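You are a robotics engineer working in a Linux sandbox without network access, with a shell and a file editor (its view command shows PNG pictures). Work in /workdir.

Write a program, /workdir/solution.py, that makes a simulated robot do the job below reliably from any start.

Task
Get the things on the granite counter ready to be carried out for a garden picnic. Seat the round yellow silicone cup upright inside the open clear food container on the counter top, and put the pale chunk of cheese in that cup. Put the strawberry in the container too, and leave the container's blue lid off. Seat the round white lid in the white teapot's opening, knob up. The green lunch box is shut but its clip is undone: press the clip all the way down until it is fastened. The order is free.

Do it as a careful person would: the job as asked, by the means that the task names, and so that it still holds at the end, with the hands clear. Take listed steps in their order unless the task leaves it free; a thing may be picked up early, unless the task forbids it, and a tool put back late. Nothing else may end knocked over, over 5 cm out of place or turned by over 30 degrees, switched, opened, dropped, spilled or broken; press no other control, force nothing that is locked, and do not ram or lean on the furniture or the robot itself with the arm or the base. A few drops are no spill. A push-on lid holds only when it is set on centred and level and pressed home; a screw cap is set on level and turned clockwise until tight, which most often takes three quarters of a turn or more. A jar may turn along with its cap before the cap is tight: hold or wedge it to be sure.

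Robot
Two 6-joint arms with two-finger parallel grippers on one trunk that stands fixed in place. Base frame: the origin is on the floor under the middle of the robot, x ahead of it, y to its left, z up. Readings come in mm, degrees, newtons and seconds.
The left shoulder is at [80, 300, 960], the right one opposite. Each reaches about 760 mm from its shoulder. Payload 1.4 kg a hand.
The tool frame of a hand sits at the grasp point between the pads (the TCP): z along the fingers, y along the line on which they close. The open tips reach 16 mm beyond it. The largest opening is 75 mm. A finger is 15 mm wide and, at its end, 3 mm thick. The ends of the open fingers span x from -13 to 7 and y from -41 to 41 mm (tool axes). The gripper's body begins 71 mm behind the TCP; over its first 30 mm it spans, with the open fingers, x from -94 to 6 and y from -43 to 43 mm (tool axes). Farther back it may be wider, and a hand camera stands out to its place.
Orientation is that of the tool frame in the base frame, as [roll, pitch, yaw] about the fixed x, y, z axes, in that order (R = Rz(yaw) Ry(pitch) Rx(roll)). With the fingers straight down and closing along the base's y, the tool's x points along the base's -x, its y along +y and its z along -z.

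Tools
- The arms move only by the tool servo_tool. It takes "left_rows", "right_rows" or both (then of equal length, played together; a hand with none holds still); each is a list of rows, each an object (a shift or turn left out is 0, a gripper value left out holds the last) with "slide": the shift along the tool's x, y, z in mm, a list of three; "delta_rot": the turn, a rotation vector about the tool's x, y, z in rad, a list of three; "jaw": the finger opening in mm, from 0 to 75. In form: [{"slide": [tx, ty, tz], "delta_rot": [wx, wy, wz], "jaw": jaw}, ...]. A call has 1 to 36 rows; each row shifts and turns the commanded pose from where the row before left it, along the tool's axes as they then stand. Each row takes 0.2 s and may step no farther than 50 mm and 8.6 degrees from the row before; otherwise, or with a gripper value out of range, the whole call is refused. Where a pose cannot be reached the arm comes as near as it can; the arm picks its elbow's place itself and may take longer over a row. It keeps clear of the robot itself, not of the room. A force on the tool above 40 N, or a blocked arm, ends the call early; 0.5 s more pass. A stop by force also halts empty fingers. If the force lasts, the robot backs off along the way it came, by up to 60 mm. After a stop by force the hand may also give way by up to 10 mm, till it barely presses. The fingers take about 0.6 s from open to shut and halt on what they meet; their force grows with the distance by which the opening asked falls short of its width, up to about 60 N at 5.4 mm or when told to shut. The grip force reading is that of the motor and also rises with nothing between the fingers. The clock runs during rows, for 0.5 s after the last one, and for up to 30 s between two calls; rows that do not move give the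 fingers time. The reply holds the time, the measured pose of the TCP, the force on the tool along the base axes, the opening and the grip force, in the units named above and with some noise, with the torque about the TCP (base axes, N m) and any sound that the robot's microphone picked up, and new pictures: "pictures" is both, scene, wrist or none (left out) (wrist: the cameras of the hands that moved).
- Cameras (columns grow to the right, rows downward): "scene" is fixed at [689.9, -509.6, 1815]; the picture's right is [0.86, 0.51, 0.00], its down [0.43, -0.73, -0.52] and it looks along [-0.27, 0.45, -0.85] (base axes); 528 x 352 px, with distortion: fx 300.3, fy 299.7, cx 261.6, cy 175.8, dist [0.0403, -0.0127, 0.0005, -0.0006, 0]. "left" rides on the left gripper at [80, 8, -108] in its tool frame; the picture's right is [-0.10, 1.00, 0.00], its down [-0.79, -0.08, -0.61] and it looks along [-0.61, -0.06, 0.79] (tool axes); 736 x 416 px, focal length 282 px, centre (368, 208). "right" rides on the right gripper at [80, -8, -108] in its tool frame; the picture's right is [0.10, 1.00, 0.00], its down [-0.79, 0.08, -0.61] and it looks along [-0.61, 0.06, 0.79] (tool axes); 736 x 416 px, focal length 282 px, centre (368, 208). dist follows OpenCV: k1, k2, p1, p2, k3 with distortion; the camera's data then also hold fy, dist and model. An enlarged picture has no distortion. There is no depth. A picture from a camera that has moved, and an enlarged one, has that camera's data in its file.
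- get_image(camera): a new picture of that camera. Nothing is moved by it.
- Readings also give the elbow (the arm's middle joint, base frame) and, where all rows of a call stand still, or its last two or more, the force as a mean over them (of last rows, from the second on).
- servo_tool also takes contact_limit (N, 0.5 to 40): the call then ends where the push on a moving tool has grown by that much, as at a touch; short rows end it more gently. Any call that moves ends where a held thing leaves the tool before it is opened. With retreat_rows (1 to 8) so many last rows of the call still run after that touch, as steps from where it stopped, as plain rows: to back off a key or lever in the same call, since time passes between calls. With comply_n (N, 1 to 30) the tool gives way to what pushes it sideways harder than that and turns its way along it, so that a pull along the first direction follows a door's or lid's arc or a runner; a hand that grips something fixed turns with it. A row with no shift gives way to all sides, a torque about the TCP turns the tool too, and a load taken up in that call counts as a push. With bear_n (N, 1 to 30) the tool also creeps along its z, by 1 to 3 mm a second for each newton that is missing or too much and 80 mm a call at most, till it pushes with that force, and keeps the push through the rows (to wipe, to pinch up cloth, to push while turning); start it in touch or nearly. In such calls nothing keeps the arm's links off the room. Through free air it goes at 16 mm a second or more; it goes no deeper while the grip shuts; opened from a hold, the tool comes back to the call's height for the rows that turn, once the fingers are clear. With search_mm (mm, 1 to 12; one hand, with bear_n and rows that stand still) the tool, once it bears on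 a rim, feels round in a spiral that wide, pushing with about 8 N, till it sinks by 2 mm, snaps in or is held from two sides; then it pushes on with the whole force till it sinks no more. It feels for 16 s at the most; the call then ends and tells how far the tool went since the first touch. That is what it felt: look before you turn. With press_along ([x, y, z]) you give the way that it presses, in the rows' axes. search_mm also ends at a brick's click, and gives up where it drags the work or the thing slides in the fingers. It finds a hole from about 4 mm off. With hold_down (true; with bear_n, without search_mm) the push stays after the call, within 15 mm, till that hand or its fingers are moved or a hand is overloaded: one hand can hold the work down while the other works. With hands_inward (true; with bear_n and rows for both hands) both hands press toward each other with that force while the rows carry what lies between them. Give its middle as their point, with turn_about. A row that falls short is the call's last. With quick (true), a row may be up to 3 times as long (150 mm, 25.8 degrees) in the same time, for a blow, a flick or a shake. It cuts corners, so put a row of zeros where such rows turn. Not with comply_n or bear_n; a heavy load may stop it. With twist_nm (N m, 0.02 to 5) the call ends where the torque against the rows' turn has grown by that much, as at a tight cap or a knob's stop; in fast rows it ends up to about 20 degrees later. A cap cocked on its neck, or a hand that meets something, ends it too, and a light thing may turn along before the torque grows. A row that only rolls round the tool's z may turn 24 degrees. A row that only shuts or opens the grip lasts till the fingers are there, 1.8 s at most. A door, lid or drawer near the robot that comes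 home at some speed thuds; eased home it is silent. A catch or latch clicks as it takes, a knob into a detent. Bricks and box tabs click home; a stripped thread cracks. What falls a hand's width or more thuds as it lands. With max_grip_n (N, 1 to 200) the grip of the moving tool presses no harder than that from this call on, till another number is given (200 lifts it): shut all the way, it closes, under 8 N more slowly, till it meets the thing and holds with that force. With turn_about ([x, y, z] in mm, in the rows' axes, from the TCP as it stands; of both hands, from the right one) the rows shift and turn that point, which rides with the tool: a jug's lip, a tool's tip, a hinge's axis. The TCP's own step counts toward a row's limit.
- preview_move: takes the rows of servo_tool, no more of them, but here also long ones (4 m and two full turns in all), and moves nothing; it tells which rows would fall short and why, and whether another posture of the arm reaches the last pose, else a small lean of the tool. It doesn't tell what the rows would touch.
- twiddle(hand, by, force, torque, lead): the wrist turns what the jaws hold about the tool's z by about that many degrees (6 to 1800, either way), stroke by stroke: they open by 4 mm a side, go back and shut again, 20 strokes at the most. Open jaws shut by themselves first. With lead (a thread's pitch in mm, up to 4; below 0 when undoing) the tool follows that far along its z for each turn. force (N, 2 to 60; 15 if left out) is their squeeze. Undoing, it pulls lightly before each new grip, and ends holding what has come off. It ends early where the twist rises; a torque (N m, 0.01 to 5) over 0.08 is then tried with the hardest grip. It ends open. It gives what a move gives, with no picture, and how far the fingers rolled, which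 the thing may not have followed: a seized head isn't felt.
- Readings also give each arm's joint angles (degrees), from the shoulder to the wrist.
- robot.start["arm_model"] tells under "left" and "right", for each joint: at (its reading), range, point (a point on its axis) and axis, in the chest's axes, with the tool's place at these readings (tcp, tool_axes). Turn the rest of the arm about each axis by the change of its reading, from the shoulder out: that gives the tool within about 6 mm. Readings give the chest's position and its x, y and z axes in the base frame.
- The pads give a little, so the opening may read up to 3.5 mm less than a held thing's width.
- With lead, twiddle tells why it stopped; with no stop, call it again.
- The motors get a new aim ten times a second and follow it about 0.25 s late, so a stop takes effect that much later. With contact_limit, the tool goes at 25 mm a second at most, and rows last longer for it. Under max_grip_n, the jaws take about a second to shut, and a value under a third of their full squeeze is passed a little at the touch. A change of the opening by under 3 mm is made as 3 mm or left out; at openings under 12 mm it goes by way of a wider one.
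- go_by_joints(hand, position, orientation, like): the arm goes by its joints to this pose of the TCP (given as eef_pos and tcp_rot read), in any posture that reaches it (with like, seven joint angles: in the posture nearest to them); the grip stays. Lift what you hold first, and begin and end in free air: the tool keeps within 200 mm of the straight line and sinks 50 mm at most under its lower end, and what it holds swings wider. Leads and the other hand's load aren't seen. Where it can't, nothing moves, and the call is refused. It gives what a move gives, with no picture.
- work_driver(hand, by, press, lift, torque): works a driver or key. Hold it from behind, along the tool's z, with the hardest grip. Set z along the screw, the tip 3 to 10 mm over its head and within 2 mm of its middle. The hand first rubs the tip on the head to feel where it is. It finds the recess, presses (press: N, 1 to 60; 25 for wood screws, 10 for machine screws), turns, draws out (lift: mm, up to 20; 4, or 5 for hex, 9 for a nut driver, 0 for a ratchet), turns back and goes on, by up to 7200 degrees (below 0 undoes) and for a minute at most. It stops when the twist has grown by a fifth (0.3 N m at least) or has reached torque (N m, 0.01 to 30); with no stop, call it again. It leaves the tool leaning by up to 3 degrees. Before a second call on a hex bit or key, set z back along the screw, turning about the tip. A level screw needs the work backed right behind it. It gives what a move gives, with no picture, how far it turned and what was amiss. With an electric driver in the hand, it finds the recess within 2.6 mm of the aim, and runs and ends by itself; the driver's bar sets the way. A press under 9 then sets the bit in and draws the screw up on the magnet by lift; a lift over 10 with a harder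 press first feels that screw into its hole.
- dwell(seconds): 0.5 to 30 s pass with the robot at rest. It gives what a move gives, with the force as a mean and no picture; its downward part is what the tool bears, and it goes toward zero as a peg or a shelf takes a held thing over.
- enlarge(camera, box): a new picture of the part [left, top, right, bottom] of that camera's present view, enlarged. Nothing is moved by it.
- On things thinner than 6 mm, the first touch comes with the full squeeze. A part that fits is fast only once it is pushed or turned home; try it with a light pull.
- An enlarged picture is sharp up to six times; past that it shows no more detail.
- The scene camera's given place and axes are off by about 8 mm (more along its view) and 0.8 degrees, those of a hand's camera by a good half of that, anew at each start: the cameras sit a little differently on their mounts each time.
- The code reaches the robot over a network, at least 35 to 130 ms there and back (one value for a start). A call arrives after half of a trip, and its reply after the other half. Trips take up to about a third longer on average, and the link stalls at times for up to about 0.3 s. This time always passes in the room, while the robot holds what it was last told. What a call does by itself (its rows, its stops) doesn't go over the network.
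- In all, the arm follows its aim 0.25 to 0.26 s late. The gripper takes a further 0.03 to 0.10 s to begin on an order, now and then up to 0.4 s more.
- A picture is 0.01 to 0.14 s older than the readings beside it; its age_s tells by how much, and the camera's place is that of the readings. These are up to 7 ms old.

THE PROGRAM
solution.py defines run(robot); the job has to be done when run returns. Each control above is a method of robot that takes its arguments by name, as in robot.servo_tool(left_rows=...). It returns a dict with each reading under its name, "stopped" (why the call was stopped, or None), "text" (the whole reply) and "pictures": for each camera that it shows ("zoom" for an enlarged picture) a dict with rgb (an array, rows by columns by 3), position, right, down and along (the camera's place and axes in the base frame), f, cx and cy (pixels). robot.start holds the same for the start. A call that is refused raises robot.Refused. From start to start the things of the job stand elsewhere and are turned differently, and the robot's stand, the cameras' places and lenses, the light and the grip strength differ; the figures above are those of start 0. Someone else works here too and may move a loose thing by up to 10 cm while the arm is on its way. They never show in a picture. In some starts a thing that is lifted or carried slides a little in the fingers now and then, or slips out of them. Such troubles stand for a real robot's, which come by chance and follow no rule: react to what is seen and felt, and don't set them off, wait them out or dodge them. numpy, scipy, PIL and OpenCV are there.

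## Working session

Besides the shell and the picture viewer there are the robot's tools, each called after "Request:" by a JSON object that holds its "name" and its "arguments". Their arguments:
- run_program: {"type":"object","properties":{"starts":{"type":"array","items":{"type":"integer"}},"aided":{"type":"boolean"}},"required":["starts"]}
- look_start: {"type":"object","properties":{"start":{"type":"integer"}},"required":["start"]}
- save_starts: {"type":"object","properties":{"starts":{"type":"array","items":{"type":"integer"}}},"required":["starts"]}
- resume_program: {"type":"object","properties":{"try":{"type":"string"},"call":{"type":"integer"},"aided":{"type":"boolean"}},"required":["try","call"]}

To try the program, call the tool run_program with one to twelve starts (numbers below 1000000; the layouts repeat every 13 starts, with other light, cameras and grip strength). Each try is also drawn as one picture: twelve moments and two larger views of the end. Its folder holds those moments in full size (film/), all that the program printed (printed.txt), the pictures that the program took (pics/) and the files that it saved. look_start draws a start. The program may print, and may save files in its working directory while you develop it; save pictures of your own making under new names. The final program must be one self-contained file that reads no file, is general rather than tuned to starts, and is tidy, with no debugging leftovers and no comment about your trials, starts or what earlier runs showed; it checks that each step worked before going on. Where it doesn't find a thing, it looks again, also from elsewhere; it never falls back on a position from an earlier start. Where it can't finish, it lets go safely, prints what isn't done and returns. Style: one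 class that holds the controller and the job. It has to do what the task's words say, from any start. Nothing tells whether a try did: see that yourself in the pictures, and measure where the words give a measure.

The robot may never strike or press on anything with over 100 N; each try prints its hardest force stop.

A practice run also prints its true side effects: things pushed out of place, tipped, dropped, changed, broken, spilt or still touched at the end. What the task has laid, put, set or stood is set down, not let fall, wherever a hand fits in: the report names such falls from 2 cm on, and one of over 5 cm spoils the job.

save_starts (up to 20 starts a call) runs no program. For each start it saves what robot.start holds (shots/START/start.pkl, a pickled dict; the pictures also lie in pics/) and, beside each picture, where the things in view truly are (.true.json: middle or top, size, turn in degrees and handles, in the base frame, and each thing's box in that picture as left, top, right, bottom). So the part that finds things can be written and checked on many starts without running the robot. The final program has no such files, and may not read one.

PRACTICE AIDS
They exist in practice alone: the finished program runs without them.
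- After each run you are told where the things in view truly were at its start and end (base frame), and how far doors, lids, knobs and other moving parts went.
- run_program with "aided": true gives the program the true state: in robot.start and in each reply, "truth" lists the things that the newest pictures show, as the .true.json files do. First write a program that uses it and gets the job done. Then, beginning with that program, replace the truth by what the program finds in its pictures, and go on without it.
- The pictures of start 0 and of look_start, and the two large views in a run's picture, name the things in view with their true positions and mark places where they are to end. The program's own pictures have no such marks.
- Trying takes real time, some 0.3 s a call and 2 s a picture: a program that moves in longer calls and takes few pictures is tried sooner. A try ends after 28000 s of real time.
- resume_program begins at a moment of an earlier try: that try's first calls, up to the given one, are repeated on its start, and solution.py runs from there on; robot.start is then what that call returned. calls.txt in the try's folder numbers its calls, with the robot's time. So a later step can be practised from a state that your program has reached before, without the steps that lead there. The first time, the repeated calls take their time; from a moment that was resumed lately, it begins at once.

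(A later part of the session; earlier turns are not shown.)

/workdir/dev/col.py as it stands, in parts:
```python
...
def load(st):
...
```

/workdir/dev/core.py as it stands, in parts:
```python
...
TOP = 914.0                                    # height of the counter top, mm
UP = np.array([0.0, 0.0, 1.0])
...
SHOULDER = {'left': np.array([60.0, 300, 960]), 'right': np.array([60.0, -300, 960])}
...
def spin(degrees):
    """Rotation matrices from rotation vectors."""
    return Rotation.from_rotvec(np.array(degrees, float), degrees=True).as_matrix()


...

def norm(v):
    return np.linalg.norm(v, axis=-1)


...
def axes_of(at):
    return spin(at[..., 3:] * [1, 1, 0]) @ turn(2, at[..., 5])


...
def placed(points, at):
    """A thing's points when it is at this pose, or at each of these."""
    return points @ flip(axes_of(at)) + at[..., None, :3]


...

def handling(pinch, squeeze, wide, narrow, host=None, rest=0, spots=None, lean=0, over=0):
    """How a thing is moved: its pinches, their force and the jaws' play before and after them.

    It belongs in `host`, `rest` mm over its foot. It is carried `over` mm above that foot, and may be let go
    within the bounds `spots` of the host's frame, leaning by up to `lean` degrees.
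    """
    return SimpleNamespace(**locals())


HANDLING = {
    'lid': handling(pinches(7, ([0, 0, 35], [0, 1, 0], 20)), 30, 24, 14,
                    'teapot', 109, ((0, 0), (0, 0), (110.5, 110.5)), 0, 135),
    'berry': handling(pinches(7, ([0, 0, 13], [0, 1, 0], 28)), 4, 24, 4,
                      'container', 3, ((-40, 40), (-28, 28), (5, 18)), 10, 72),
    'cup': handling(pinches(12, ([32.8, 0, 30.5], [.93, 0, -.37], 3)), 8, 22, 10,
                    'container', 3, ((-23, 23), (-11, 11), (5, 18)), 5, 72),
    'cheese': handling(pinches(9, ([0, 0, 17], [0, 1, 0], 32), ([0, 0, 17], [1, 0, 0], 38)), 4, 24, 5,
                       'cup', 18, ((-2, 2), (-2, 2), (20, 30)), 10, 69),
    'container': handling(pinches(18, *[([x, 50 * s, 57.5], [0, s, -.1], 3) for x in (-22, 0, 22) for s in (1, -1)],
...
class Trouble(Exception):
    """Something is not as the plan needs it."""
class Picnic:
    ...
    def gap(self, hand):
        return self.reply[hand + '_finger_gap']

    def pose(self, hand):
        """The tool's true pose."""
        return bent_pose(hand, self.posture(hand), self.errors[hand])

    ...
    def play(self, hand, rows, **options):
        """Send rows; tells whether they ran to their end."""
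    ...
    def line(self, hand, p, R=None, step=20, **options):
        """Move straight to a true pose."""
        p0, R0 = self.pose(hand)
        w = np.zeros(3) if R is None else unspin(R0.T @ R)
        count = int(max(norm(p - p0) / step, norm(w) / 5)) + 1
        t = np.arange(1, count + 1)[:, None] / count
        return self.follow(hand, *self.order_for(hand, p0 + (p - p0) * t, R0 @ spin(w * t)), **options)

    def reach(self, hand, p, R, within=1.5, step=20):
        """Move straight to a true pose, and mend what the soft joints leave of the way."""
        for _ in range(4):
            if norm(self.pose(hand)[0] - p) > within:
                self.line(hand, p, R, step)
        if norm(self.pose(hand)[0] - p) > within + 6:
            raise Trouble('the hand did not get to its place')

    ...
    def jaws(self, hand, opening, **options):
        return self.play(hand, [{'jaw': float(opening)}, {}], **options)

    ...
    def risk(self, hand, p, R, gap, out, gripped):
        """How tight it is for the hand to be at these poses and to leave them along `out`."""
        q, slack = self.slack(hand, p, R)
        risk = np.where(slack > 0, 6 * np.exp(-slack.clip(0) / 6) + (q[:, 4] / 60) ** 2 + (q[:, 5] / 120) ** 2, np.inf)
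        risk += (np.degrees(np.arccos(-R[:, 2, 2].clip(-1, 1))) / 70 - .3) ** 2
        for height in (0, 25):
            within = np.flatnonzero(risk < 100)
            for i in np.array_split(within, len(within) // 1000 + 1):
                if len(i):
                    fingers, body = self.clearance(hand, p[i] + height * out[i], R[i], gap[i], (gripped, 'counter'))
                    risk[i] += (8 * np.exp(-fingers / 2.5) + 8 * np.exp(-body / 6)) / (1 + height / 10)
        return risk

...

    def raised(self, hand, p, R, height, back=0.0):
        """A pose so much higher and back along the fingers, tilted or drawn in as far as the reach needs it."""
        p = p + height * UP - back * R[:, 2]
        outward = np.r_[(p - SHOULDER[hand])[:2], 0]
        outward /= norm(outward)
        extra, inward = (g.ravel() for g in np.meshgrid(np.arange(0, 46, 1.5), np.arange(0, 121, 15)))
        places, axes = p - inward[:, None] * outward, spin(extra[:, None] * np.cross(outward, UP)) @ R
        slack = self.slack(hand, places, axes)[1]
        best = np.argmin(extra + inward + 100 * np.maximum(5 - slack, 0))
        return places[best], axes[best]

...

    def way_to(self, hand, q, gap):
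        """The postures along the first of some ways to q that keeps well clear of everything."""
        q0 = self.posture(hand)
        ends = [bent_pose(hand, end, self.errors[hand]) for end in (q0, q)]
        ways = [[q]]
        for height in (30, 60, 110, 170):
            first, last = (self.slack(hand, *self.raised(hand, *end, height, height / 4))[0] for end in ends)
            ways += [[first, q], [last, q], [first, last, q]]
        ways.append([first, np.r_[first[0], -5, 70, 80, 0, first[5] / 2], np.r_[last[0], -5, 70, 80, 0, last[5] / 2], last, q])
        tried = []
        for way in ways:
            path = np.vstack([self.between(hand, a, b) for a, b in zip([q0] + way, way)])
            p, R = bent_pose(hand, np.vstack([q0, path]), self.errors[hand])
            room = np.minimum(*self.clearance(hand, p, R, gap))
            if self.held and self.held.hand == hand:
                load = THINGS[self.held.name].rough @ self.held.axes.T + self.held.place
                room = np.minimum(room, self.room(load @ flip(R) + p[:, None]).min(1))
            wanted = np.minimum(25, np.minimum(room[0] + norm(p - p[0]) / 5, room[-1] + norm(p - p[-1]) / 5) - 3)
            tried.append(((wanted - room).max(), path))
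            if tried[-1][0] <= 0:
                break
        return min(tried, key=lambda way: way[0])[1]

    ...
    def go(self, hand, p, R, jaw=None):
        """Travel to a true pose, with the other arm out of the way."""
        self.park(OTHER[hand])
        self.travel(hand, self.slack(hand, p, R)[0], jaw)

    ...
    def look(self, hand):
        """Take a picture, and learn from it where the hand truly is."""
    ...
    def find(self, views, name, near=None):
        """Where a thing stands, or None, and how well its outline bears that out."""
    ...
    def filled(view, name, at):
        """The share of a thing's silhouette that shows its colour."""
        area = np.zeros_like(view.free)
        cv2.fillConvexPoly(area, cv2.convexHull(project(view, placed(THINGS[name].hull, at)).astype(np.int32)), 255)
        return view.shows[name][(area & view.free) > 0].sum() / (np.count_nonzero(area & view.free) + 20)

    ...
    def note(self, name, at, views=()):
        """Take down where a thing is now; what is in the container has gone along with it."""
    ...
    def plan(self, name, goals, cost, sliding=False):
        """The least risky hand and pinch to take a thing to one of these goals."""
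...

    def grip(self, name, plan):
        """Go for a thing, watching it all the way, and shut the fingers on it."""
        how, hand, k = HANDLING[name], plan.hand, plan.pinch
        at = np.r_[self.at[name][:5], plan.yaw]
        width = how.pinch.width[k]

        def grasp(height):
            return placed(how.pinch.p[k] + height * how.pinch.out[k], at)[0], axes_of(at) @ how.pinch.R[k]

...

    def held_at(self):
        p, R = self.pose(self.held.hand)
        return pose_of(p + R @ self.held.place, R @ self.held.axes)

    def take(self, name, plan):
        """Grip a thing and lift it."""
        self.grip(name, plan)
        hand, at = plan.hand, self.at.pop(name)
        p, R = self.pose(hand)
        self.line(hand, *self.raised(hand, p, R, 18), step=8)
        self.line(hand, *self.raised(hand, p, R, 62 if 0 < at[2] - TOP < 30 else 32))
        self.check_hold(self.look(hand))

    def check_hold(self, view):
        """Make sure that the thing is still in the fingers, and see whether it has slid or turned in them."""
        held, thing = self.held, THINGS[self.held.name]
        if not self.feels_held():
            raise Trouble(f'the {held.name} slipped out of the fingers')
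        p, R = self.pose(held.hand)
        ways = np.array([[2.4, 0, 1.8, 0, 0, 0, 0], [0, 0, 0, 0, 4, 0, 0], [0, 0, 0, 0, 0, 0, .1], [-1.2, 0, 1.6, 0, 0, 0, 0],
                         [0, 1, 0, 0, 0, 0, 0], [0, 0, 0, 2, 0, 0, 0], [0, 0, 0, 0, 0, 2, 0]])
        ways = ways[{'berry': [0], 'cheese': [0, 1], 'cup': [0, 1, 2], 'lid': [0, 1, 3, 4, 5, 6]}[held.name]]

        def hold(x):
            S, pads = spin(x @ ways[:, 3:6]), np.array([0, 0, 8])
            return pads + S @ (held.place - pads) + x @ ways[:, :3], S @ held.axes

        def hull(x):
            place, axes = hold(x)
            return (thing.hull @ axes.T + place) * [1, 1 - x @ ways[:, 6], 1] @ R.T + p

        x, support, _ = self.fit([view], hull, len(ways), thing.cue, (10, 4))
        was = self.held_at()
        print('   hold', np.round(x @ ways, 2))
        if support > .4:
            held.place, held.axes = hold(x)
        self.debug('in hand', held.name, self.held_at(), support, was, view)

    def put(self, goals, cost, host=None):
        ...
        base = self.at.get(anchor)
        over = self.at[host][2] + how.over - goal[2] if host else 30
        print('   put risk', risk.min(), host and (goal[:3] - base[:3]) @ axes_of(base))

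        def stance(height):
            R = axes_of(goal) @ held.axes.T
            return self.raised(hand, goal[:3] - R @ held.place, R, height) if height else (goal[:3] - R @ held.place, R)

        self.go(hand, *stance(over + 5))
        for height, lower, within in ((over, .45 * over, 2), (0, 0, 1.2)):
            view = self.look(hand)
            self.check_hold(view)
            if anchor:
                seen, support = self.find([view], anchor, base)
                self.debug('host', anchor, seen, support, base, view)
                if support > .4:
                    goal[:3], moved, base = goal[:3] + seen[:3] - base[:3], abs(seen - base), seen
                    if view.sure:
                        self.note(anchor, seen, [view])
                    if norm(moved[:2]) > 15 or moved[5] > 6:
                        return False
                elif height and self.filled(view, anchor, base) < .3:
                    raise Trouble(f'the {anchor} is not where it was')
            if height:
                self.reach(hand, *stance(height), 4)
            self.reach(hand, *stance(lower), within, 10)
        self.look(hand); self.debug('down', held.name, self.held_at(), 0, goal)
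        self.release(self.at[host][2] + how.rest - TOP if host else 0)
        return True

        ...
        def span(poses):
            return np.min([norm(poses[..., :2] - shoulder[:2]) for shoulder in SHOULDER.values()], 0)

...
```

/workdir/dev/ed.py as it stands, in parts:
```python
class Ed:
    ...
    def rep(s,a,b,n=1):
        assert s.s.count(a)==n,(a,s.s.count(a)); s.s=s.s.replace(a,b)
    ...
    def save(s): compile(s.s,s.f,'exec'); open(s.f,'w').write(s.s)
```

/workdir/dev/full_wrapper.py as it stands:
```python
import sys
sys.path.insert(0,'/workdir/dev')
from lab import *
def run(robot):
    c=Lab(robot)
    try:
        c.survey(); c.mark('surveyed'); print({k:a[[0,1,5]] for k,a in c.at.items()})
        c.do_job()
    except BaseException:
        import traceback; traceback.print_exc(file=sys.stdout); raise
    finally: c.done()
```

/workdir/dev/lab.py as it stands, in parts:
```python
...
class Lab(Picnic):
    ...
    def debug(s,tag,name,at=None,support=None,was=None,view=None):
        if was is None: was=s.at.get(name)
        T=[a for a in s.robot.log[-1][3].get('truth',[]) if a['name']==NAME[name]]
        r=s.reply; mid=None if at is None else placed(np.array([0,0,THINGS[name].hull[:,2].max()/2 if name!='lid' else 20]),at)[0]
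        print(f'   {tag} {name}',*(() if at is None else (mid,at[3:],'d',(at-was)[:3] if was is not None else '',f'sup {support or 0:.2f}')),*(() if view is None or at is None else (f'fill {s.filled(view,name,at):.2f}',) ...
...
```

```bash
cd /workdir; cat > solution.py <<'E'
import numpy as np, pickle
def run(robot):
    V,L=pickle.load(open('/workdir/runs/028_start9/log.pkl','rb'))
    rows=[kw for n,name,kw,r in L if n==161][0]['left_rows']
    print(np.round([r['slide']+r['delta_rot'] for r in rows],2))
    for r in rows:
        for k in range(2):
            a=robot.servo_tool(left_rows=[{'slide':[v/2 for v in r['slide']],'delta_rot':[v/2 for v in r['delta_rot']]}],pictures='wrist')
            print(a['left_eef_pos'],a['left_force'],[(t['name'][:4],t['centre'],t['yaw'],t['tilt']) for t in a['truth'] if t['name'] in('food container','strawberry','muffin cup')])
    robot.enlarge(camera='scene',box=[200,60,380,180])
E
```

```text
(no output)
```

Request:
{"name": "resume_program", "arguments": {"try": "028_start9", "call": 160, "aided": true}}

```text
start 9: the program ran to its end; ended at 251 s after 7 calls; force stops 0; side effects: strawberry broken; muffin cup is still touched; food container is still touched; picture: runs/033_start9/film.png
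truly, at the start (base frame, mm): muffin cup middle [601.0, 95.0, 930.0], turned 75.0 degrees; food container middle [575.0, -25.0, 943.0], turned -179.0 degrees; parmesan chunk middle [550.0, -133.0, 927.0], turned 112.0 degrees; strawberry middle [470.0, 9.0, 928.0], turned -108.0 degrees; teapot lid middle [497.0, -267.0, 934.0], turned 44.0 degrees; teapot middle [787.0, -275.0, 973.0], turned -67.0 degrees; lunch box clip middle [539.0, 260.0, 976.0], turned to 90.0 degrees (shut 0.0, open 90.0); dishwasher start button middle [426.0, -275.0, 835.0], slid to -0.0 (shut 0.0, open 3.0); lunch box middle [626.0, 260.0, 936.0], turned -90.0 degrees; lunch box lid middle [627.0, 262.0, 982.0], turned to -0.0 degrees (shut 0.0, open 105.0); narrow cabinet drawer middle [631.0, 437.0, 775.0], slid to 0.0 (shut 0.0, open 400.0)
truly, at the end (base frame, mm): muffin cup middle [598.0, -28.0, 936.0], turned 75.0 degrees; food container middle [586.0, -18.0, 943.0], turned 180.0 degrees; parmesan chunk middle [550.0, -133.0, 927.0], turned 112.0 degrees; strawberry middle [558.0, -18.0, 932.0], turned -138.0 degrees; teapot lid middle [497.0, -267.0, 934.0], turned 44.0 degrees; teapot middle [787.0, -275.0, 973.0], turned -67.0 degrees; lunch box clip middle [539.0, 260.0, 976.0], turned to 90.0 degrees (shut 0.0, open 90.0); lid middle [770.0, -50.0, 919.0], turned -90.0 degrees; dishwasher start button middle [426.0, -275.0, 835.0], slid to -0.0 (shut 0.0, open 3.0); lunch box middle [626.0, 260.0, 936.0], turned -90.0 degrees; lunch box lid middle [627.0, 262.0, 982.0], turned to -0.0 degrees (shut 0.0, open 105.0)
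truly, parts that move: lunch box clip turns from 0 (shut) to 90 (open) degrees: 90 at the start, 90 to 90 on the way, 90 at the end; dishwasher start button slides from 0 (shut) to 3 (open) mm: -0 at the start, -0 to -0 on the way, -0 at the end; lunch box lid turns from 0 (shut) to 105 (open) degrees: -0 at the start, -0 to -0 on the way, -0 at the end; narrow cabinet drawer slides from 0 (shut) to 400 (open) mm: 0 at the start, 0 to 0 on the way, 0 at the end; dishwasher door turns from 0 (shut) to 88 (open) degrees: 0 at the start, 0 to 0 on the way, 0 at the end
[[ 5.86 -2.99  5.73  0.   -0.    0.  ]
 [ 5.88 -2.99  5.73  0.   -0.    0.  ]
 [ 5.9  -2.98  5.72  0.   -0.    0.  ]]
[571.5, -45.3, 988.1] [0.5, 0.0, 0.3] [('muff', [598.0, -26.0, 968.0], 76.0, 5), ('food', [574.0, -25.0, 943.0], -179.0, 0), ('stra', [549.0, -22.0, 932.0], -137.0, 22)]
[570.1, -45.3, 975.8] [7.8, -7.3, 3.4] [('muff', [596.0, -26.0, 955.0], 76.0, 5), ('food', [574.0, -25.0, 943.0], -179.0, 0), ('stra', [549.0, -22.0, 932.0], -137.0, 22)]
[569.7, -45.0, 967.6] [-1.9, 2.2, 0.3] [('muff', [596.0, -25.0, 947.0], 76.0, 4), ('food', [574.0, -25.0, 943.0], -179.0, 0), ('stra', [549.0, -22.0, 932.0], -137.0, 22)]
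[570.6, -45.8, 964.9] [4.3, -2.9, 1.3] [('muff', [597.0, -26.0, 944.0], 76.0, 5), ('food', [574.0, -25.0, 943.0], -179.0, 0), ('stra', [549.0, -22.0, 932.0], -137.0, 22)]
[570.3, -46.2, 957.9] [4.6, -3.6, 1.2] [('muff', [597.0, -27.0, 937.0], 76.0, 4), ('food', [575.0, -23.0, 943.0], -179.0, 0), ('stra', [549.0, -21.0, 932.0], -137.0, 22)]
[571.3, -48.1, 955.2] [4.8, -4.2, 2.5] [('muff', [598.0, -28.0, 936.0], 75.0, 3), ('food', [586.0, -19.0, 943.0], 180.0, 0), ('stra', [558.0, -18.0, 932.0], -138.0, 22)]
```

```bash
cd /workdir; ls runs/033_start9/pics runs/033_start9/film; python - <<'E'
from PIL import Image
import glob
f=sorted(glob.glob('runs/033_start9/pics/*.png')); a=Image.open(f[-1]); b=Image.open(f[-2]); g=sorted(glob.glob('runs/033_start9/film/*')); c=Image.open(g[-1]); print(a.size,b.size,c.size)
o=Image.new('RGB',(a.width+b.width,max(a.height,b.height)+c.height)); o.paste(a,(0,0)); o.paste(b,(a.width,0)); o.paste(c,(0,max(a.height,b.height))); o.save('dev/t.png')
E
```

```text
runs/033_start9/film:
00_172s.png
01_182s.png
02_182s.png
03_192s.png
04_207s.png
05_207s.png
06_224s.png
07_224s.png
08_238s.png
09_251s.png
10_251s.png
11_251s.png

runs/033_start9/pics:
191_left.json
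191_left.png
192_left.json
192_left.png
193_left.json
193_left.png
194_left.json
194_left.png
195_left.json
195_left.png
196_left.json
196_left.png
197_left.json
197_left.png
199_zoom.json
199_zoom.png
(528, 354) (736, 416) (640, 400)
```

View /workdir/dev/t.png

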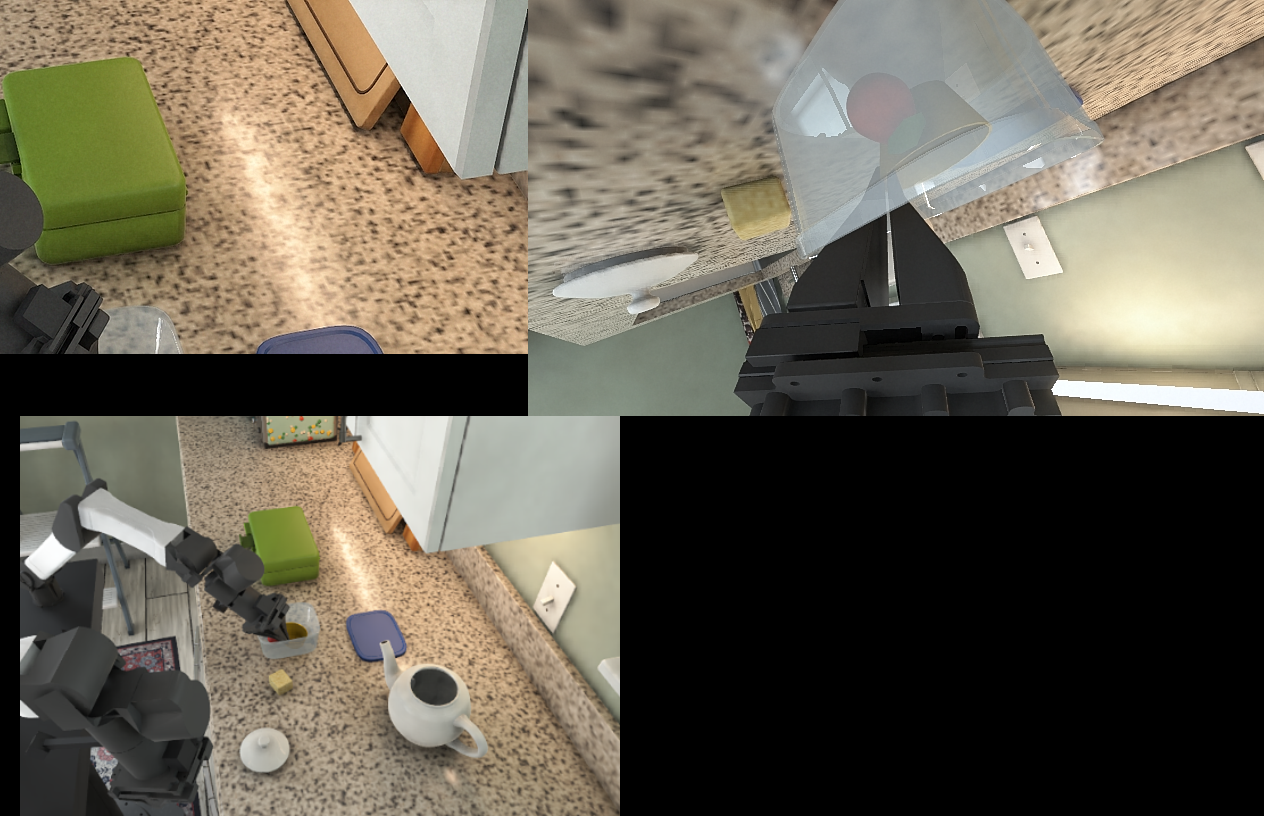

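```bash
cd /workdir; python - <<'E'
import pickle,sys
sys.path.insert(0,'/workdir/dev')
from lab import *
d=pickle.load(open('runs/028_start9/berry.pkl','rb')); o,C=d['mount']['left']
V,L=pickle.load(open('runs/028_start9/log.pkl','rb')); v=[v for v in V if v['n']==165][0]; K=v['K']
for u in [(234,315),(220,345),(220,358),(210,392),(212,365),(528,375),(520,338),(446,335),(444,312),(440,285),(268,278),(258,312)]:
    r=C@np.linalg.inv(K)@[*u,1]; print(u,o+r*(6.5-o[0])/r[0])
im=cv2.resize(v['rgb'][200:,170:570],None,fx=3,fy=3,interpolation=cv2.INTER_CUBIC); im=(255*(im/255)**.5).astype(np.uint8)
v2=[v for v in V if v['n']==177][0]; im2=cv2.resize(v2['rgb'][200:,170:570],None,fx=3,fy=3,interpolation=cv2.INTER_CUBIC); im2=(255*(im2/255)**.5).astype(np.uint8)
cv2.imwrite('dev/t.png',np.vstack([im,im2])[::,::,::-1])
E
```

```text
(234, 315) [  6.5 -32.7 -62.3]
(220, 345) [  6.5 -33.2 -70.7]
(220, 358) [  6.5 -31.9 -74. ]
(210, 392) [  6.5 -31.1 -81.5]
(212, 365) [  6.5 -33.2 -75.6]
(528, 375) [  6.5  39.3 -81.2]
(520, 338) [  6.5  41.  -73.2]
(446, 335) [  6.5  24.1 -71.5]
(444, 312) [  6.5  25.  -65.4]
(440, 285) [  6.5  25.7 -57. ]
(268, 278) [  6.5 -26.3 -50.1]
(258, 312) [  6.5 -25.9 -61.9]
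```

View /workdir/dev/t.png

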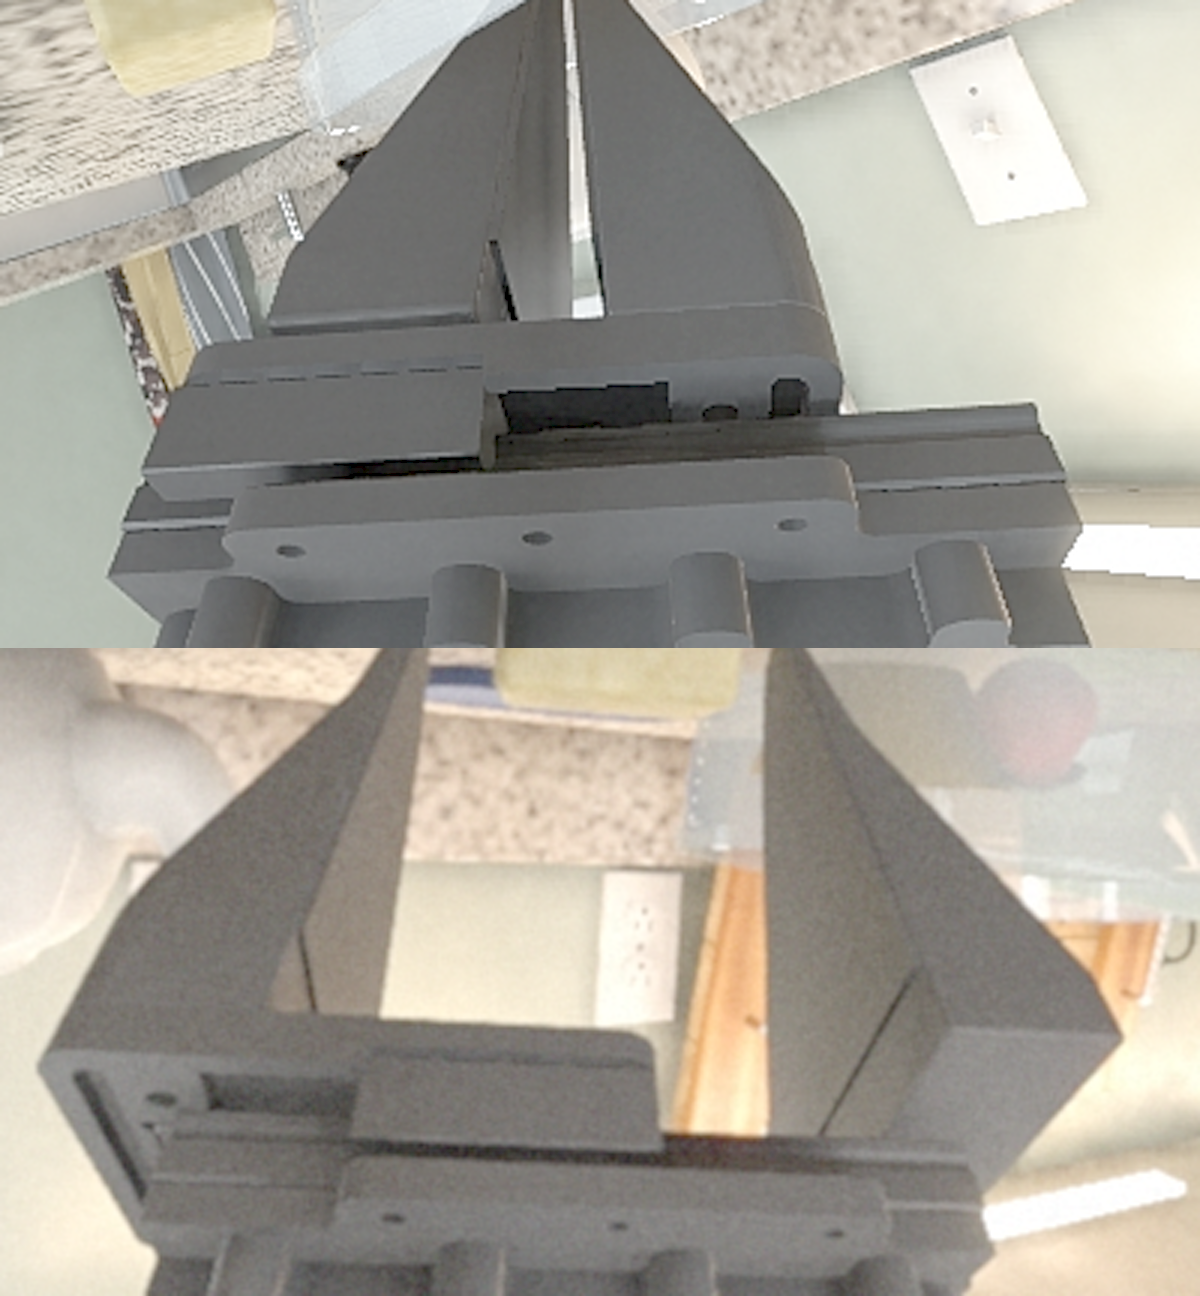

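```bash
cd /workdir/dev; cat > e1.py <<'E'
from ed import Ed
e=Ed('core.py')
e.rep('''        for _ in range(4):
            if norm(self.pose(hand)[0] - p) > within:
''','''        way = p - self.pose(hand)[0]
        if norm(way) > 14:
            self.line(hand, p - way * 8 / norm(way), R, step)
        for _ in range(4):
            if norm(self.pose(hand)[0] - p) > within:
''')
e.rep('"""Move straight to a true pose, and mend what the soft joints leave of the way."""','"""Move straight to a true pose: stop short, as the soft joints may overrun, then mend what is left."""')
e.span('def raised(','def way_to(','''def raised(self, hand, p, R, height, back=0.0, lean=45):
        """A pose so much higher and back along the fingers, tilted (by `lean` at most) or drawn in as the reach needs it."""
        p = p + height * UP - back * R[:, 2]
        outward = np.r_[(p - SHOULDER[hand])[:2], 0]
        outward /= norm(outward)
        extra, inward = (g.ravel() for g in np.meshgrid(np.arange(0, lean + 1, 1.5), np.arange(0, 181, 10)))
        places, axes = p - inward[:, None] * outward, spin(extra[:, None] * np.cross(outward, UP)) @ R
        slack = self.slack(hand, places, axes)[1]
        best = np.argmin(extra + inward + 100 * np.maximum(5 - slack, 0))
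        return places[best], axes[best]

    def hover(self, hand, p, R, height):
        """A pose over the given one from which the camera sees both the work and the granite."""
        axis = np.cross(UP, R[:, 2])
        return self.raised(hand, p, spin(max(tilt_of(R) - 48, 0) * axis / (norm(axis) + 1e-9)) @ R, height, 10, 6)

    def sighted(self, hand):
        """Whether the hand points down enough for its camera to see the counter."""
        return tilt_of(self.pose(hand)[1]) < 62

    ''')
e.rep('''def norm(v):''','''def tilt_of(R):
    return np.degrees(np.arccos(np.clip(-R[..., 2, 2], -1, 1)))


def norm(v):''')
e.rep("(np.degrees(np.arccos(-R[:, 2, 2].clip(-1, 1))) / 70 - .3) ** 2","(tilt_of(R) / 70 - .3) ** 2")
e.span('def grip(','def held_at(','''def confirm(self, hand, name, at):
        """The pose of a thing that the hand is about to grip, as its camera now shows it."""
        view = self.look(hand)
        seen, support = self.find([view], name, at)
        self.debug('take', name, seen, support, at, view)
        if support > .4 and norm(seen[:2] - at[:2]) < 12:
            return seen
        if support > .4 and view.sure:
            self.note(name, seen)
        if support > .4 or self.filled(view, name, at) < .3:
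            raise Trouble(f'the {name} is not where it was')
        return at

    def grip(self, name, plan):
        """Go for a thing, watching it all the way, and shut the fingers on it."""
        how, hand, k = HANDLING[name], plan.hand, plan.pinch
        at = np.r_[self.at[name][:5], plan.yaw]
        width = how.pinch.width[k]

        def grasp(height):
            return placed(how.pinch.p[k] + height * how.pinch.out[k], at)[0], axes_of(at) @ how.pinch.R[k]

        self.go(hand, *self.hover(hand, *grasp(15), 55), width + how.wide)
        for height, within in ((22, 3), (0, 1.5), (0, 2.5)):
            if self.sighted(hand):
                at = self.confirm(hand, name, at)
            self.reach(hand, *self.raised(hand, *grasp(height), 0) if height else grasp(0), within, 12)
        p, R = self.pose(hand)
        self.squeeze(hand, how, width)
        place = (at[:3] - p) @ R
        place[1] = -how.pinch.p[k] @ how.pinch.R[k][:, 1]
        self.held = SimpleNamespace(name=name, hand=hand, place=place, axes=R.T @ axes_of(at), width=width,
                                    out=how.pinch.out[k] @ how.pinch.R[k])
        self.debug('shut', name)
        if not self.feels_held():
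            self.held = None
            self.jaws(hand, width + how.wide)
            raise Trouble(f'the fingers missed the {name}')

    def squeeze(self, hand, how, width):
        """Shut the fingers. A force limit is overrun at the touch, so food is felt for in half millimetres."""
        if not how.soft:
            return self.jaws(hand, 0, max_grip_n=how.squeeze)
        for opening in np.arange(width + 1, width - 7, -.5):
            self.play(hand, [{'jaw': opening + 4}, {}, {'jaw': opening}, {}, {}], max_grip_n=200)
            print('   feel', opening, self.gap(hand), self.reply[hand + '_gripper_force'])
            if self.reply[hand + '_gripper_force'] > how.squeeze:
                break

    def feels_held(self):
        held = self.held
        return max(held.width - 10, .6) < self.gap(held.hand) < held.width + 10 and self.reply[held.hand + '_gripper_force'] > .6

    ''')
e.rep('''        self.line(hand, *self.raised(hand, p, R, 62 if 0 < at[2] - TOP < 30 else 32))
''','''        if self.sighted(hand):
            self.line(hand, *self.raised(hand, p, R, 62 if at[2] - TOP > 1 else 32))
        else:
            self.line(hand, *self.hover(hand, p, R, 75))
''')
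e.rep("def handling(pinch, squeeze, wide, narrow, host=None, rest=0, spots=None, lean=0, over=0):","def handling(pinch, squeeze, wide, narrow, host=None, rest=0, spots=None, lean=0, over=0, soft=False):")
e.rep("28)), 4, 24, 4,","28)), 1.4, 24, 4,")
e.rep("(5, 18)), 10, 72),","(5, 18)), 10, 72, soft=True),")
e.rep("38)), 4, 24, 5,","38)), 2.5, 24, 5,")
e.rep("(20, 30)), 10, 69),","(20, 30)), 10, 69, soft=True),")
e.span("self.go(hand, *stance(over + 5))","            if height:\n                self.reach(hand, *stance(height), 4)",'''self.go(hand, *stance(over + 5) if tilt_of(stance(over + 5)[1]) < 56 else self.hover(hand, *stance(over), 25))
        for height, lower, within in ((over, .45 * over, 2), (0, 0, 1.2)):
            view = self.look(hand) if self.sighted(hand) else None
            self.check_hold(view)
            if view and anchor:
                seen, support = self.find([view], anchor, base)
                self.debug('host', anchor, seen, support, base, view)
                if support > .4:
                    goal[:3], moved, base = goal[:3] + seen[:3] - base[:3], abs(seen - base), seen
                    if view.sure:
                        self.note(anchor, seen, [view])
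                    if norm(moved[:2]) > 15 or moved[5] > 6:
                        return False
                elif height and self.filled(view, anchor, base) < .3:
                    raise Trouble(f'the {anchor} is not where it was')
''')
e.rep('''slipped out of the fingers')
        p, R = self.pose(held.hand)
''','''slipped out of the fingers')
        if view is None:
            return
        p, R = self.pose(held.hand)
''')
e.save()
E
python e1.py; python -c "import core"; cat ed.py; cp full_wrapper.py ../solution.py; grep -n "lid\|teapot" ../runs/028_start0/printed.txt | cut -c1-170 | sed -n 2,16p
```

```text
class Ed:
    def __init__(s,f='/workdir/dev/core.py'): s.f=f; s.s=open(f).read()
    def rep(s,a,b,n=1):
        assert s.s.count(a)==n,(a,s.s.count(a)); s.s=s.s.replace(a,b)
    def span(s,a,b,new):
        assert s.s.count(a)==1,(a,s.s.count(a))
        i=s.s.index(a); j=s.s.index(b,i+1) if b else len(s.s); s.s=s.s[:i]+new+s.s[j:]
    def save(s): compile(s.s,s.f,'exec'); open(s.f,'w').write(s.s)
3:lid namespace(risk=np.float64(0.37233430137104473), hand='right', pinch=np.int64(21), yaw=np.float64(220.0), goal=array([ 619.8, -294.5, 1024.5,    0. ,   -0. , -179.9]
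5:   take lid [416.  -32.6 934. ] [  0.   0. 220.] d [ 0.  -0.1  0. ] sup 0.78 fill 0.93 TRUE [408. -32. 934.] -101.0 0
7:   take lid [416.3 -32.5 934. ] [  0.   0. 220.] d [0.3 0.1 0. ] sup 0.73 fill 0.81 TRUE [408. -32. 934.] -101.0 0
9:   take lid [416.7 -32.2 934. ] [  0.   0. 220.] d [0.4 0.3 0. ] sup 0.69 fill 0.65 TRUE [408. -32. 934.] -101.0 0
10:   shut lid gap 18.9 30.0 TRUE [408. -32. 934.] -101.0 0
13:   in hand lid [417.1 -31.6 963.3] [  -0.8    0.5 -140.1] d [0.8 0.8 0.4] sup 0.77 fill 0.74 gap 18.9 29.9 TRUE [408. -32. 964.] -101.0 0
17:   in hand lid [ 617.5 -293.  1076. ] [   1.2   -0.  -179.5] d [-0.4 -0.1 -0. ] sup 0.73 fill 0.70 gap 18.9 29.9 TRUE [ 607. -293. 1077.] -141.0 1
18:   host teapot [ 619.  -295.1  972.9] [  0.   0. 177.] d [-0.8 -0.6  0. ] sup 0.71 fill 0.66 gap 18.9 29.9 TRUE [ 615. -295.  973.] 179.0 0
21:   in hand lid [ 619.7 -296.5 1055.8] [  0.1  -1.5 179.3] d [ 0.   0.  -0.1] sup 0.65 fill 0.65 gap 18.9 30.4 TRUE [ 609. -297. 1057.] -142.0 1
22:   host teapot [ 620.6 -294.7  972.9] [  0.   0. 177.] d [1.6 0.3 0. ] sup 0.61 fill 0.91 gap 18.9 30.4 TRUE [ 615. -295.  973.] 179.0 0
24:   down lid [ 620.8 -294.7 1045.5] [ -0.2  -0.2 179.7] d [0.3 0.  1. ] sup 0.00 gap 18.7 29.9 TRUE [ 610. -295. 1046.] -141.0 0
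26:   check teapot [ 620.6 -294.9  972.9] [  0.   0. 177.] d [-0.  -0.1  0. ] sup 0.70 TRUE [ 615. -295.  973.] 179.0 0
27:   check lid [ 619.2 -294.  1043.5] [ 1. -0.  0.] d [-1.4  1.2  0.5] sup 0.42 fill 0.92 TRUE [ 613. -293. 1043.] -136.0 0
28:mark lid call 58
114:RESULT {'lid': None, 'berry': None, 'cup': None, 'cheese': None, 'back': None, 'clip': None}
```

Request:
{"name": "run_program", "arguments": {"starts": [9,1], "aided": true}}

```text
start 9: the program ran to its end; ended at 389 s after 258 calls; force stops 0; side effects: none; picture: runs/034_start9/film.png
truly, at the start (base frame, mm): muffin cup middle [601.0, 95.0, 930.0], turned 75.0 degrees; food container middle [575.0, -25.0, 943.0], turned -179.0 degrees; parmesan chunk middle [550.0, -133.0, 927.0], turned 112.0 degrees; strawberry middle [470.0, 9.0, 928.0], turned -108.0 degrees; teapot lid middle [497.0, -267.0, 934.0], turned 44.0 degrees; teapot middle [787.0, -275.0, 973.0], turned -67.0 degrees; lunch box clip middle [539.0, 260.0, 976.0], turned to 90.0 degrees (shut 0.0, open 90.0); dishwasher start button middle [426.0, -275.0, 835.0], slid to -0.0 (shut 0.0, open 3.0); lunch box middle [626.0, 260.0, 936.0], turned -90.0 degrees; lunch box lid middle [627.0, 262.0, 982.0], turned to -0.0 degrees (shut 0.0, open 105.0); narrow cabinet drawer middle [631.0, 437.0, 775.0], slid to 0.0 (shut 0.0, open 400.0)
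truly, at the end (base frame, mm): muffin cup middle [593.0, -31.0, 934.0], turned 36.0 degrees; food container middle [579.0, -22.0, 943.0], turned -177.0 degrees; parmesan chunk middle [593.0, -31.0, 948.0], turned 83.0 degrees; strawberry middle [620.0, 1.0, 932.0], turned -102.0 degrees; teapot lid middle [785.0, -279.0, 1043.0], turned 71.0 degrees; teapot middle [786.0, -275.0, 973.0], turned -67.0 degrees; lunch box clip middle [560.0, 260.0, 949.0], turned to 0.0 degrees (shut 0.0, open 90.0); dishwasher start button middle [426.0, -275.0, 835.0], slid to -0.0 (shut 0.0, open 3.0); lunch box lid middle [637.0, 262.0, 982.0], turned to -0.0 degrees (shut 0.0, open 105.0); lunch box middle [636.0, 260.0, 936.0], turned -90.0 degrees
truly, parts that move: lunch box clip turns from 0 (shut) to 90 (open) degrees: 90 at the start, 0 to 90 on the way, 0 at the end; dishwasher start button slides from 0 (shut) to 3 (open) mm: -0 at the start, -0 to -0 on the way, -0 at the end; lunch box lid turns from 0 (shut) to 105 (open) degrees: -0 at the start, -0 to -0 on the way, -0 at the end; narrow cabinet drawer slides from 0 (shut) to 400 (open) mm: 0 at the start, 0 to 0 on the way, 0 at the end; garbage disposal switch turns from -24 (shut) to 24 (open) degrees: -24 at the start, -24 to -24 on the way, -24 at the end; dishwasher door turns from 0 (shut) to 88 (open) degrees: 0 at the start, 0 to 0 on the way, 0 at the end
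6 0. ] sup 0.77 fill 0.84 TRUE [ 550. -133.  927.] 112.0 0
   feel 39.0 39.1 0.1
   feel 38.5 38.2 0.1
   feel 38.0 38.2 0.1
   feel 37.5 37.8 3.1
   shut cheese gap 37.8 3.1 TRUE [ 551. -133.  927.] 111.0 0
 [230] look right 373 moved [-0.2  0.  -0.6] at [ 549.2 -135.1  963. ] tilt 39
   hold [0.3 0.  0.2 0.  1.9 0.  0. ]
   in hand cheese [ 554.3 -133.1  951.6] [ -1.3   2.2 111.7] d [-0.6 -0.2 -0.4] sup 0.94 fill 0.83 gap 37.8 3.3 TRUE [ 550. -133.  952.] 111.0 1
   put risk 1.5185437749168313 [ 13.5 -12.2  26.7]
 [232] look right 221 moved [0.2 0.7 0.4] at [ 586.7  -31.8 1030.1] tilt 49
   hold [-0.   0.  -0.   0.   1.3  0.   0. ]
   in hand cheese [ 593.9  -32.  1019.9] [-2.4 -6.2 91.8] d [-0.4 -0.  -0.1] sup 0.55 fill 0.72 gap 37.8 3.4 TRUE [ 592.  -32. 1021.] 91.0 10
   host container [580.4 -22.7 942.8] [0.  0.  1.6] d [-0.3 -0.7  0. ] sup 0.88 fill 0.60 gap 37.8 3.4 TRUE [579. -22. 943.] -177.0 0
 [238] look right 211 moved [ 0.4 -0.5 -0.8] at [586.2 -33.2 985.5] tilt 48
   hold [ 0.3  0.   0.3  0.  -2.2  0.   0. ]
   in hand cheese [593.5 -33.8 974.7] [-3.8 -7.3 91.4] d [ 0.7 -0.  -0.3] sup 0.76 fill 0.87 gap 37.8 3.8 TRUE [590. -33. 975.] 90.0 9
   host container [580.6 -22.1 942.8] [0.  0.  3.7] d [0.2 0.6 0. ] sup 0.76 fill 0.91 gap 37.8 3.8 TRUE [579. -22. 943.] -177.0 0
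 [241] look right 230 moved [-0.5  1.6  1.2] at [586.3 -29.5 965.7] tilt 45
   down cheese [593.1 -30.1 954.7] [-3.8 -4.9 91.5] d [-0.6  2.6  1. ] sup 0.00 gap 37.8 3.4 TRUE [590. -30. 955.] 90.0 7
 [246] look right 374 moved [-0.5 -0.2 -0.5] at [ 569.3  -86.2 1040.8] tilt 33
   check container [580.3 -22.5 942.8] [0.  0.  2.4] d [-0.3 -0.5  0. ] sup 0.84 TRUE [579. -22. 943.] -177.0 0
   check cheese [595.8 -32.9 948. ] [ 0.   0.  90.3] d [ 2.1 -1.2  0. ] sup 0.00 fill 0.97 TRUE [593. -31. 948.] 83.0 8
mark cheese call 246
 [249] look left 254 moved [0.2 1.8 0.4] at [ 545.8  268.4 1073.8] tilt 40
   clip box [629.2 260.8 950.6] [ 0.   0.  90.6] d [ 0.1 -0.1  0. ] sup 0.69 TRUE [626. 260. 936.] -90.0 0
   press 27 [ 0.9 -1.1  1.5] 0
 [255] !! stopped in row 11 (left hand): the arm was blocked (hand on something outside); the commanded pose is now the measured one [-0.1  0.5  2.9]
   press 32 [ 4.5 -0.1  1.6] 0
 [256] !! stopped in row 11 (left hand): the arm was blocked (hand on something outside); the commanded pose is now the measured one [-2.4  0.7  2.5]
   press 38 [9.9 0.3 0.5] 1
RESULT {'lid': None, 'berry': None, 'cup': None, 'cheese': None, 'back': None, 'clip': None}

start 1: the program ran to its end; ended at 438 s after 301 calls; force stops 0; side effects: none; picture: runs/034_start1/film.png
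truly, at the start (base frame, mm): muffin cup middle [635.0, 82.0, 930.0], turned -5.0 degrees; food container middle [617.0, -63.0, 943.0], turned 173.0 degrees; parmesan chunk middle [506.0, -62.0, 927.0], turned 11.0 degrees; strawberry middle [440.0, 66.0, 928.0], turned -36.0 degrees; teapot lid middle [515.0, -283.0, 934.0], turned -9.0 degrees; teapot middle [749.0, -286.0, 973.0], turned -57.0 degrees; lunch box clip middle [539.0, 252.0, 976.0], turned to 90.0 degrees (shut 0.0, open 90.0); dishwasher start button middle [426.0, -575.0, 835.0], slid to -0.0 (shut 0.0, open 3.0); lunch box middle [626.0, 252.0, 936.0], turned -90.0 degrees; lunch box lid middle [627.0, 254.0, 982.0], turned to -0.0 degrees (shut 0.0, open 105.0); narrow cabinet drawer middle [631.0, 137.0, 775.0], slid to 0.0 (shut 0.0, open 400.0); dishwasher door middle [455.0, -372.0, 489.0], turned to 0.0 degrees (shut 0.0, open 88.0)
truly, at the end (base frame, mm): muffin cup middle [639.0, -76.0, 934.0], turned -44.0 degrees; food container middle [617.0, -63.0, 943.0], turned 173.0 degrees; parmesan chunk middle [638.0, -75.0, 947.0], turned 7.0 degrees; strawberry middle [582.0, -47.0, 929.0], turned -121.0 degrees; teapot lid middle [749.0, -290.0, 1044.0], turned -8.0 degrees; teapot middle [749.0, -286.0, 973.0], turned -57.0 degrees; lunch box clip middle [550.0, 252.0, 949.0], turned to 0.0 degrees (shut 0.0, open 90.0); dishwasher start button middle [426.0, -575.0, 835.0], slid to -0.0 (shut 0.0, open 3.0); lunch box lid middle [627.0, 254.0, 982.0], turned to -0.0 degrees (shut 0.0, open 105.0); lunch box middle [626.0, 252.0, 936.0], turned -90.0 degrees
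truly, parts that move: lunch box clip turns from 0 (shut) to 90 (open) degrees: 90 at the start, 0 to 90 on the way, 0 at the end; dishwasher start button slides from 0 (shut) to 3 (open) mm: -0 at the start, -0 to -0 on the way, -0 at the end; lunch box lid turns from 0 (shut) to 105 (open) degrees: -0 at the start, -0 to -0 on the way, -0 at the end; narrow cabinet drawer slides from 0 (shut) to 400 (open) mm: 0 at the start, 0 to 0 on the way, 0 at the end; dishwasher door turns from 0 (shut) to 88 (open) degrees: 0 at the start, 0 to 0 on the way, 0 at the end; toaster cancel button slides from 0 (shut) to 3 (open) mm: -0 at the start, -0 to -0 on the way, -0 at the end; toaster dial turns from 0 (shut) to 240 (open) degrees: 120 at the start, 120 to 120 on the way, 120 at the end; garbage disposal switch turns from -24 (shut) to 24 (open) degrees: -24 at the start, -24 to -24 on the way, -24 at the end
2] at [ 576.8 -158.4  959.1] tilt 44
   take cheese [ 582.2 -157.8  927. ] [ 0.   0.  19.5] d [0.5 0.3 0. ] sup 0.84 fill 0.93 TRUE [ 581. -158.  927.] 20.0 0
 [265] look right 225 moved [-0.1  0.2 -0.2] at [ 576.9 -160.   939. ] tilt 45
   take cheese [ 582.3 -156.6  927. ] [ 0.   0.  23.4] d [0.2 1.2 0. ] sup 0.82 fill 0.87 TRUE [ 581. -158.  927.] 20.0 0
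   feel 33.0 33.2 0.1
   feel 32.5 32.2 0.1
   feel 32.0 32.2 0.0
   feel 31.5 31.8 3.0
   shut cheese gap 31.8 3.0 TRUE [ 582. -158.  927.] 20.0 0
 [272] look right 297 moved [ 0.1 -0.2 -0.6] at [ 576.9 -160.7  961.1] tilt 44
   hold [-0.1  0.  -0.1  0.   0.7  0.   0. ]
   in hand cheese [ 582.6 -158.8  949.1] [-0.7  1.7 23.4] d [-0.2 -0.1  0.2] sup 0.70 fill 0.90 gap 31.8 3.2 TRUE [ 581. -159.  949.] 20.0 1
   put risk 1.6516608968714568 [-26.    8.9  25.5]
 [274] look right 229 moved [-0.2 -0.7  0.2] at [ 633.6  -74.3 1032.2] tilt 52
   hold [0.1 0.  0.1 0.  0.8 0.  0. ]
   in hand cheese [ 641.2  -74.4 1021.1] [-4.8 -6.1 11.5] d [-0.3 -0.1 -0.2] sup 0.73 fill 0.78 gap 31.8 3.1 TRUE [ 639.  -74. 1021.] 8.0 9
   host container [617.3 -64.4 942.8] [  0.    0.  175.7] d [-0.3  0.   0. ] sup 0.78 fill 0.54 gap 31.8 3.1 TRUE [617. -63. 943.] 173.0 0
 [280] look right 205 moved [-0.3  0.7 -1.4] at [634.  -74.7 983.8] tilt 50
   hold [ 3.6  0.   2.7  0.  -3.2  0.   0. ]
   in hand cheese [641.3 -75.5 968.1] [-5.  -7.2 11.4] d [ 0.9 -0.3 -4.3] sup 0.55 fill 0.43 gap 31.8 2.8 TRUE [639. -74. 972.] 8.0 7
   host container [618.9 -64.  942.8] [  0.    0.  171.8] d [1.5 0.5 0. ] sup 0.78 fill 0.73 gap 31.8 2.8 TRUE [617. -63. 943.] 173.0 0
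 [286] look right 204 moved [ 0.1 -0.1  0.9] at [635.6 -74.1 964.8] tilt 46
   down cheese [641.9 -75.  948.6] [-5.7 -3.4 11.3] d [-0.8 -0.1 -3.8] sup 0.00 gap 31.8 2.6 TRUE [640. -73. 953.] 8.0 6
 [291] look right 290 moved [-1.7  0.6 -1.1] at [ 595.6 -133.8 1033.5] tilt 38
   check container [617.9 -64.2 942.8] [  0.    0.  172.4] d [-0.9 -0.3  0. ] sup 0.75 TRUE [617. -63. 943.] 173.0 0
   check cheese [641.8 -77.6 945. ] [ 0.   0.  11.9] d [-0.  -1.3  0. ] sup 0.00 fill 0.88 TRUE [638. -75. 947.] 7.0 17
mark cheese call 291
 [294] look left 187 moved [0.6 2.2 1.1] at [ 550.1  258.3 1073.9] tilt 40
   clip box [633.5 251.4 950.6] [ 0.   0.  90.1] d [-0.8  0.7  0. ] sup 0.66 TRUE [626. 252. 936.] -90.0 0
 [299] !! None ['heard: click'] [-3.   0.4  1.8]
   press 27 [ 2.9 -0.3  0.1] 1
RESULT {'lid': None, 'berry': None, 'cup': None, 'cheese': None, 'back': None, 'clip': None}
```

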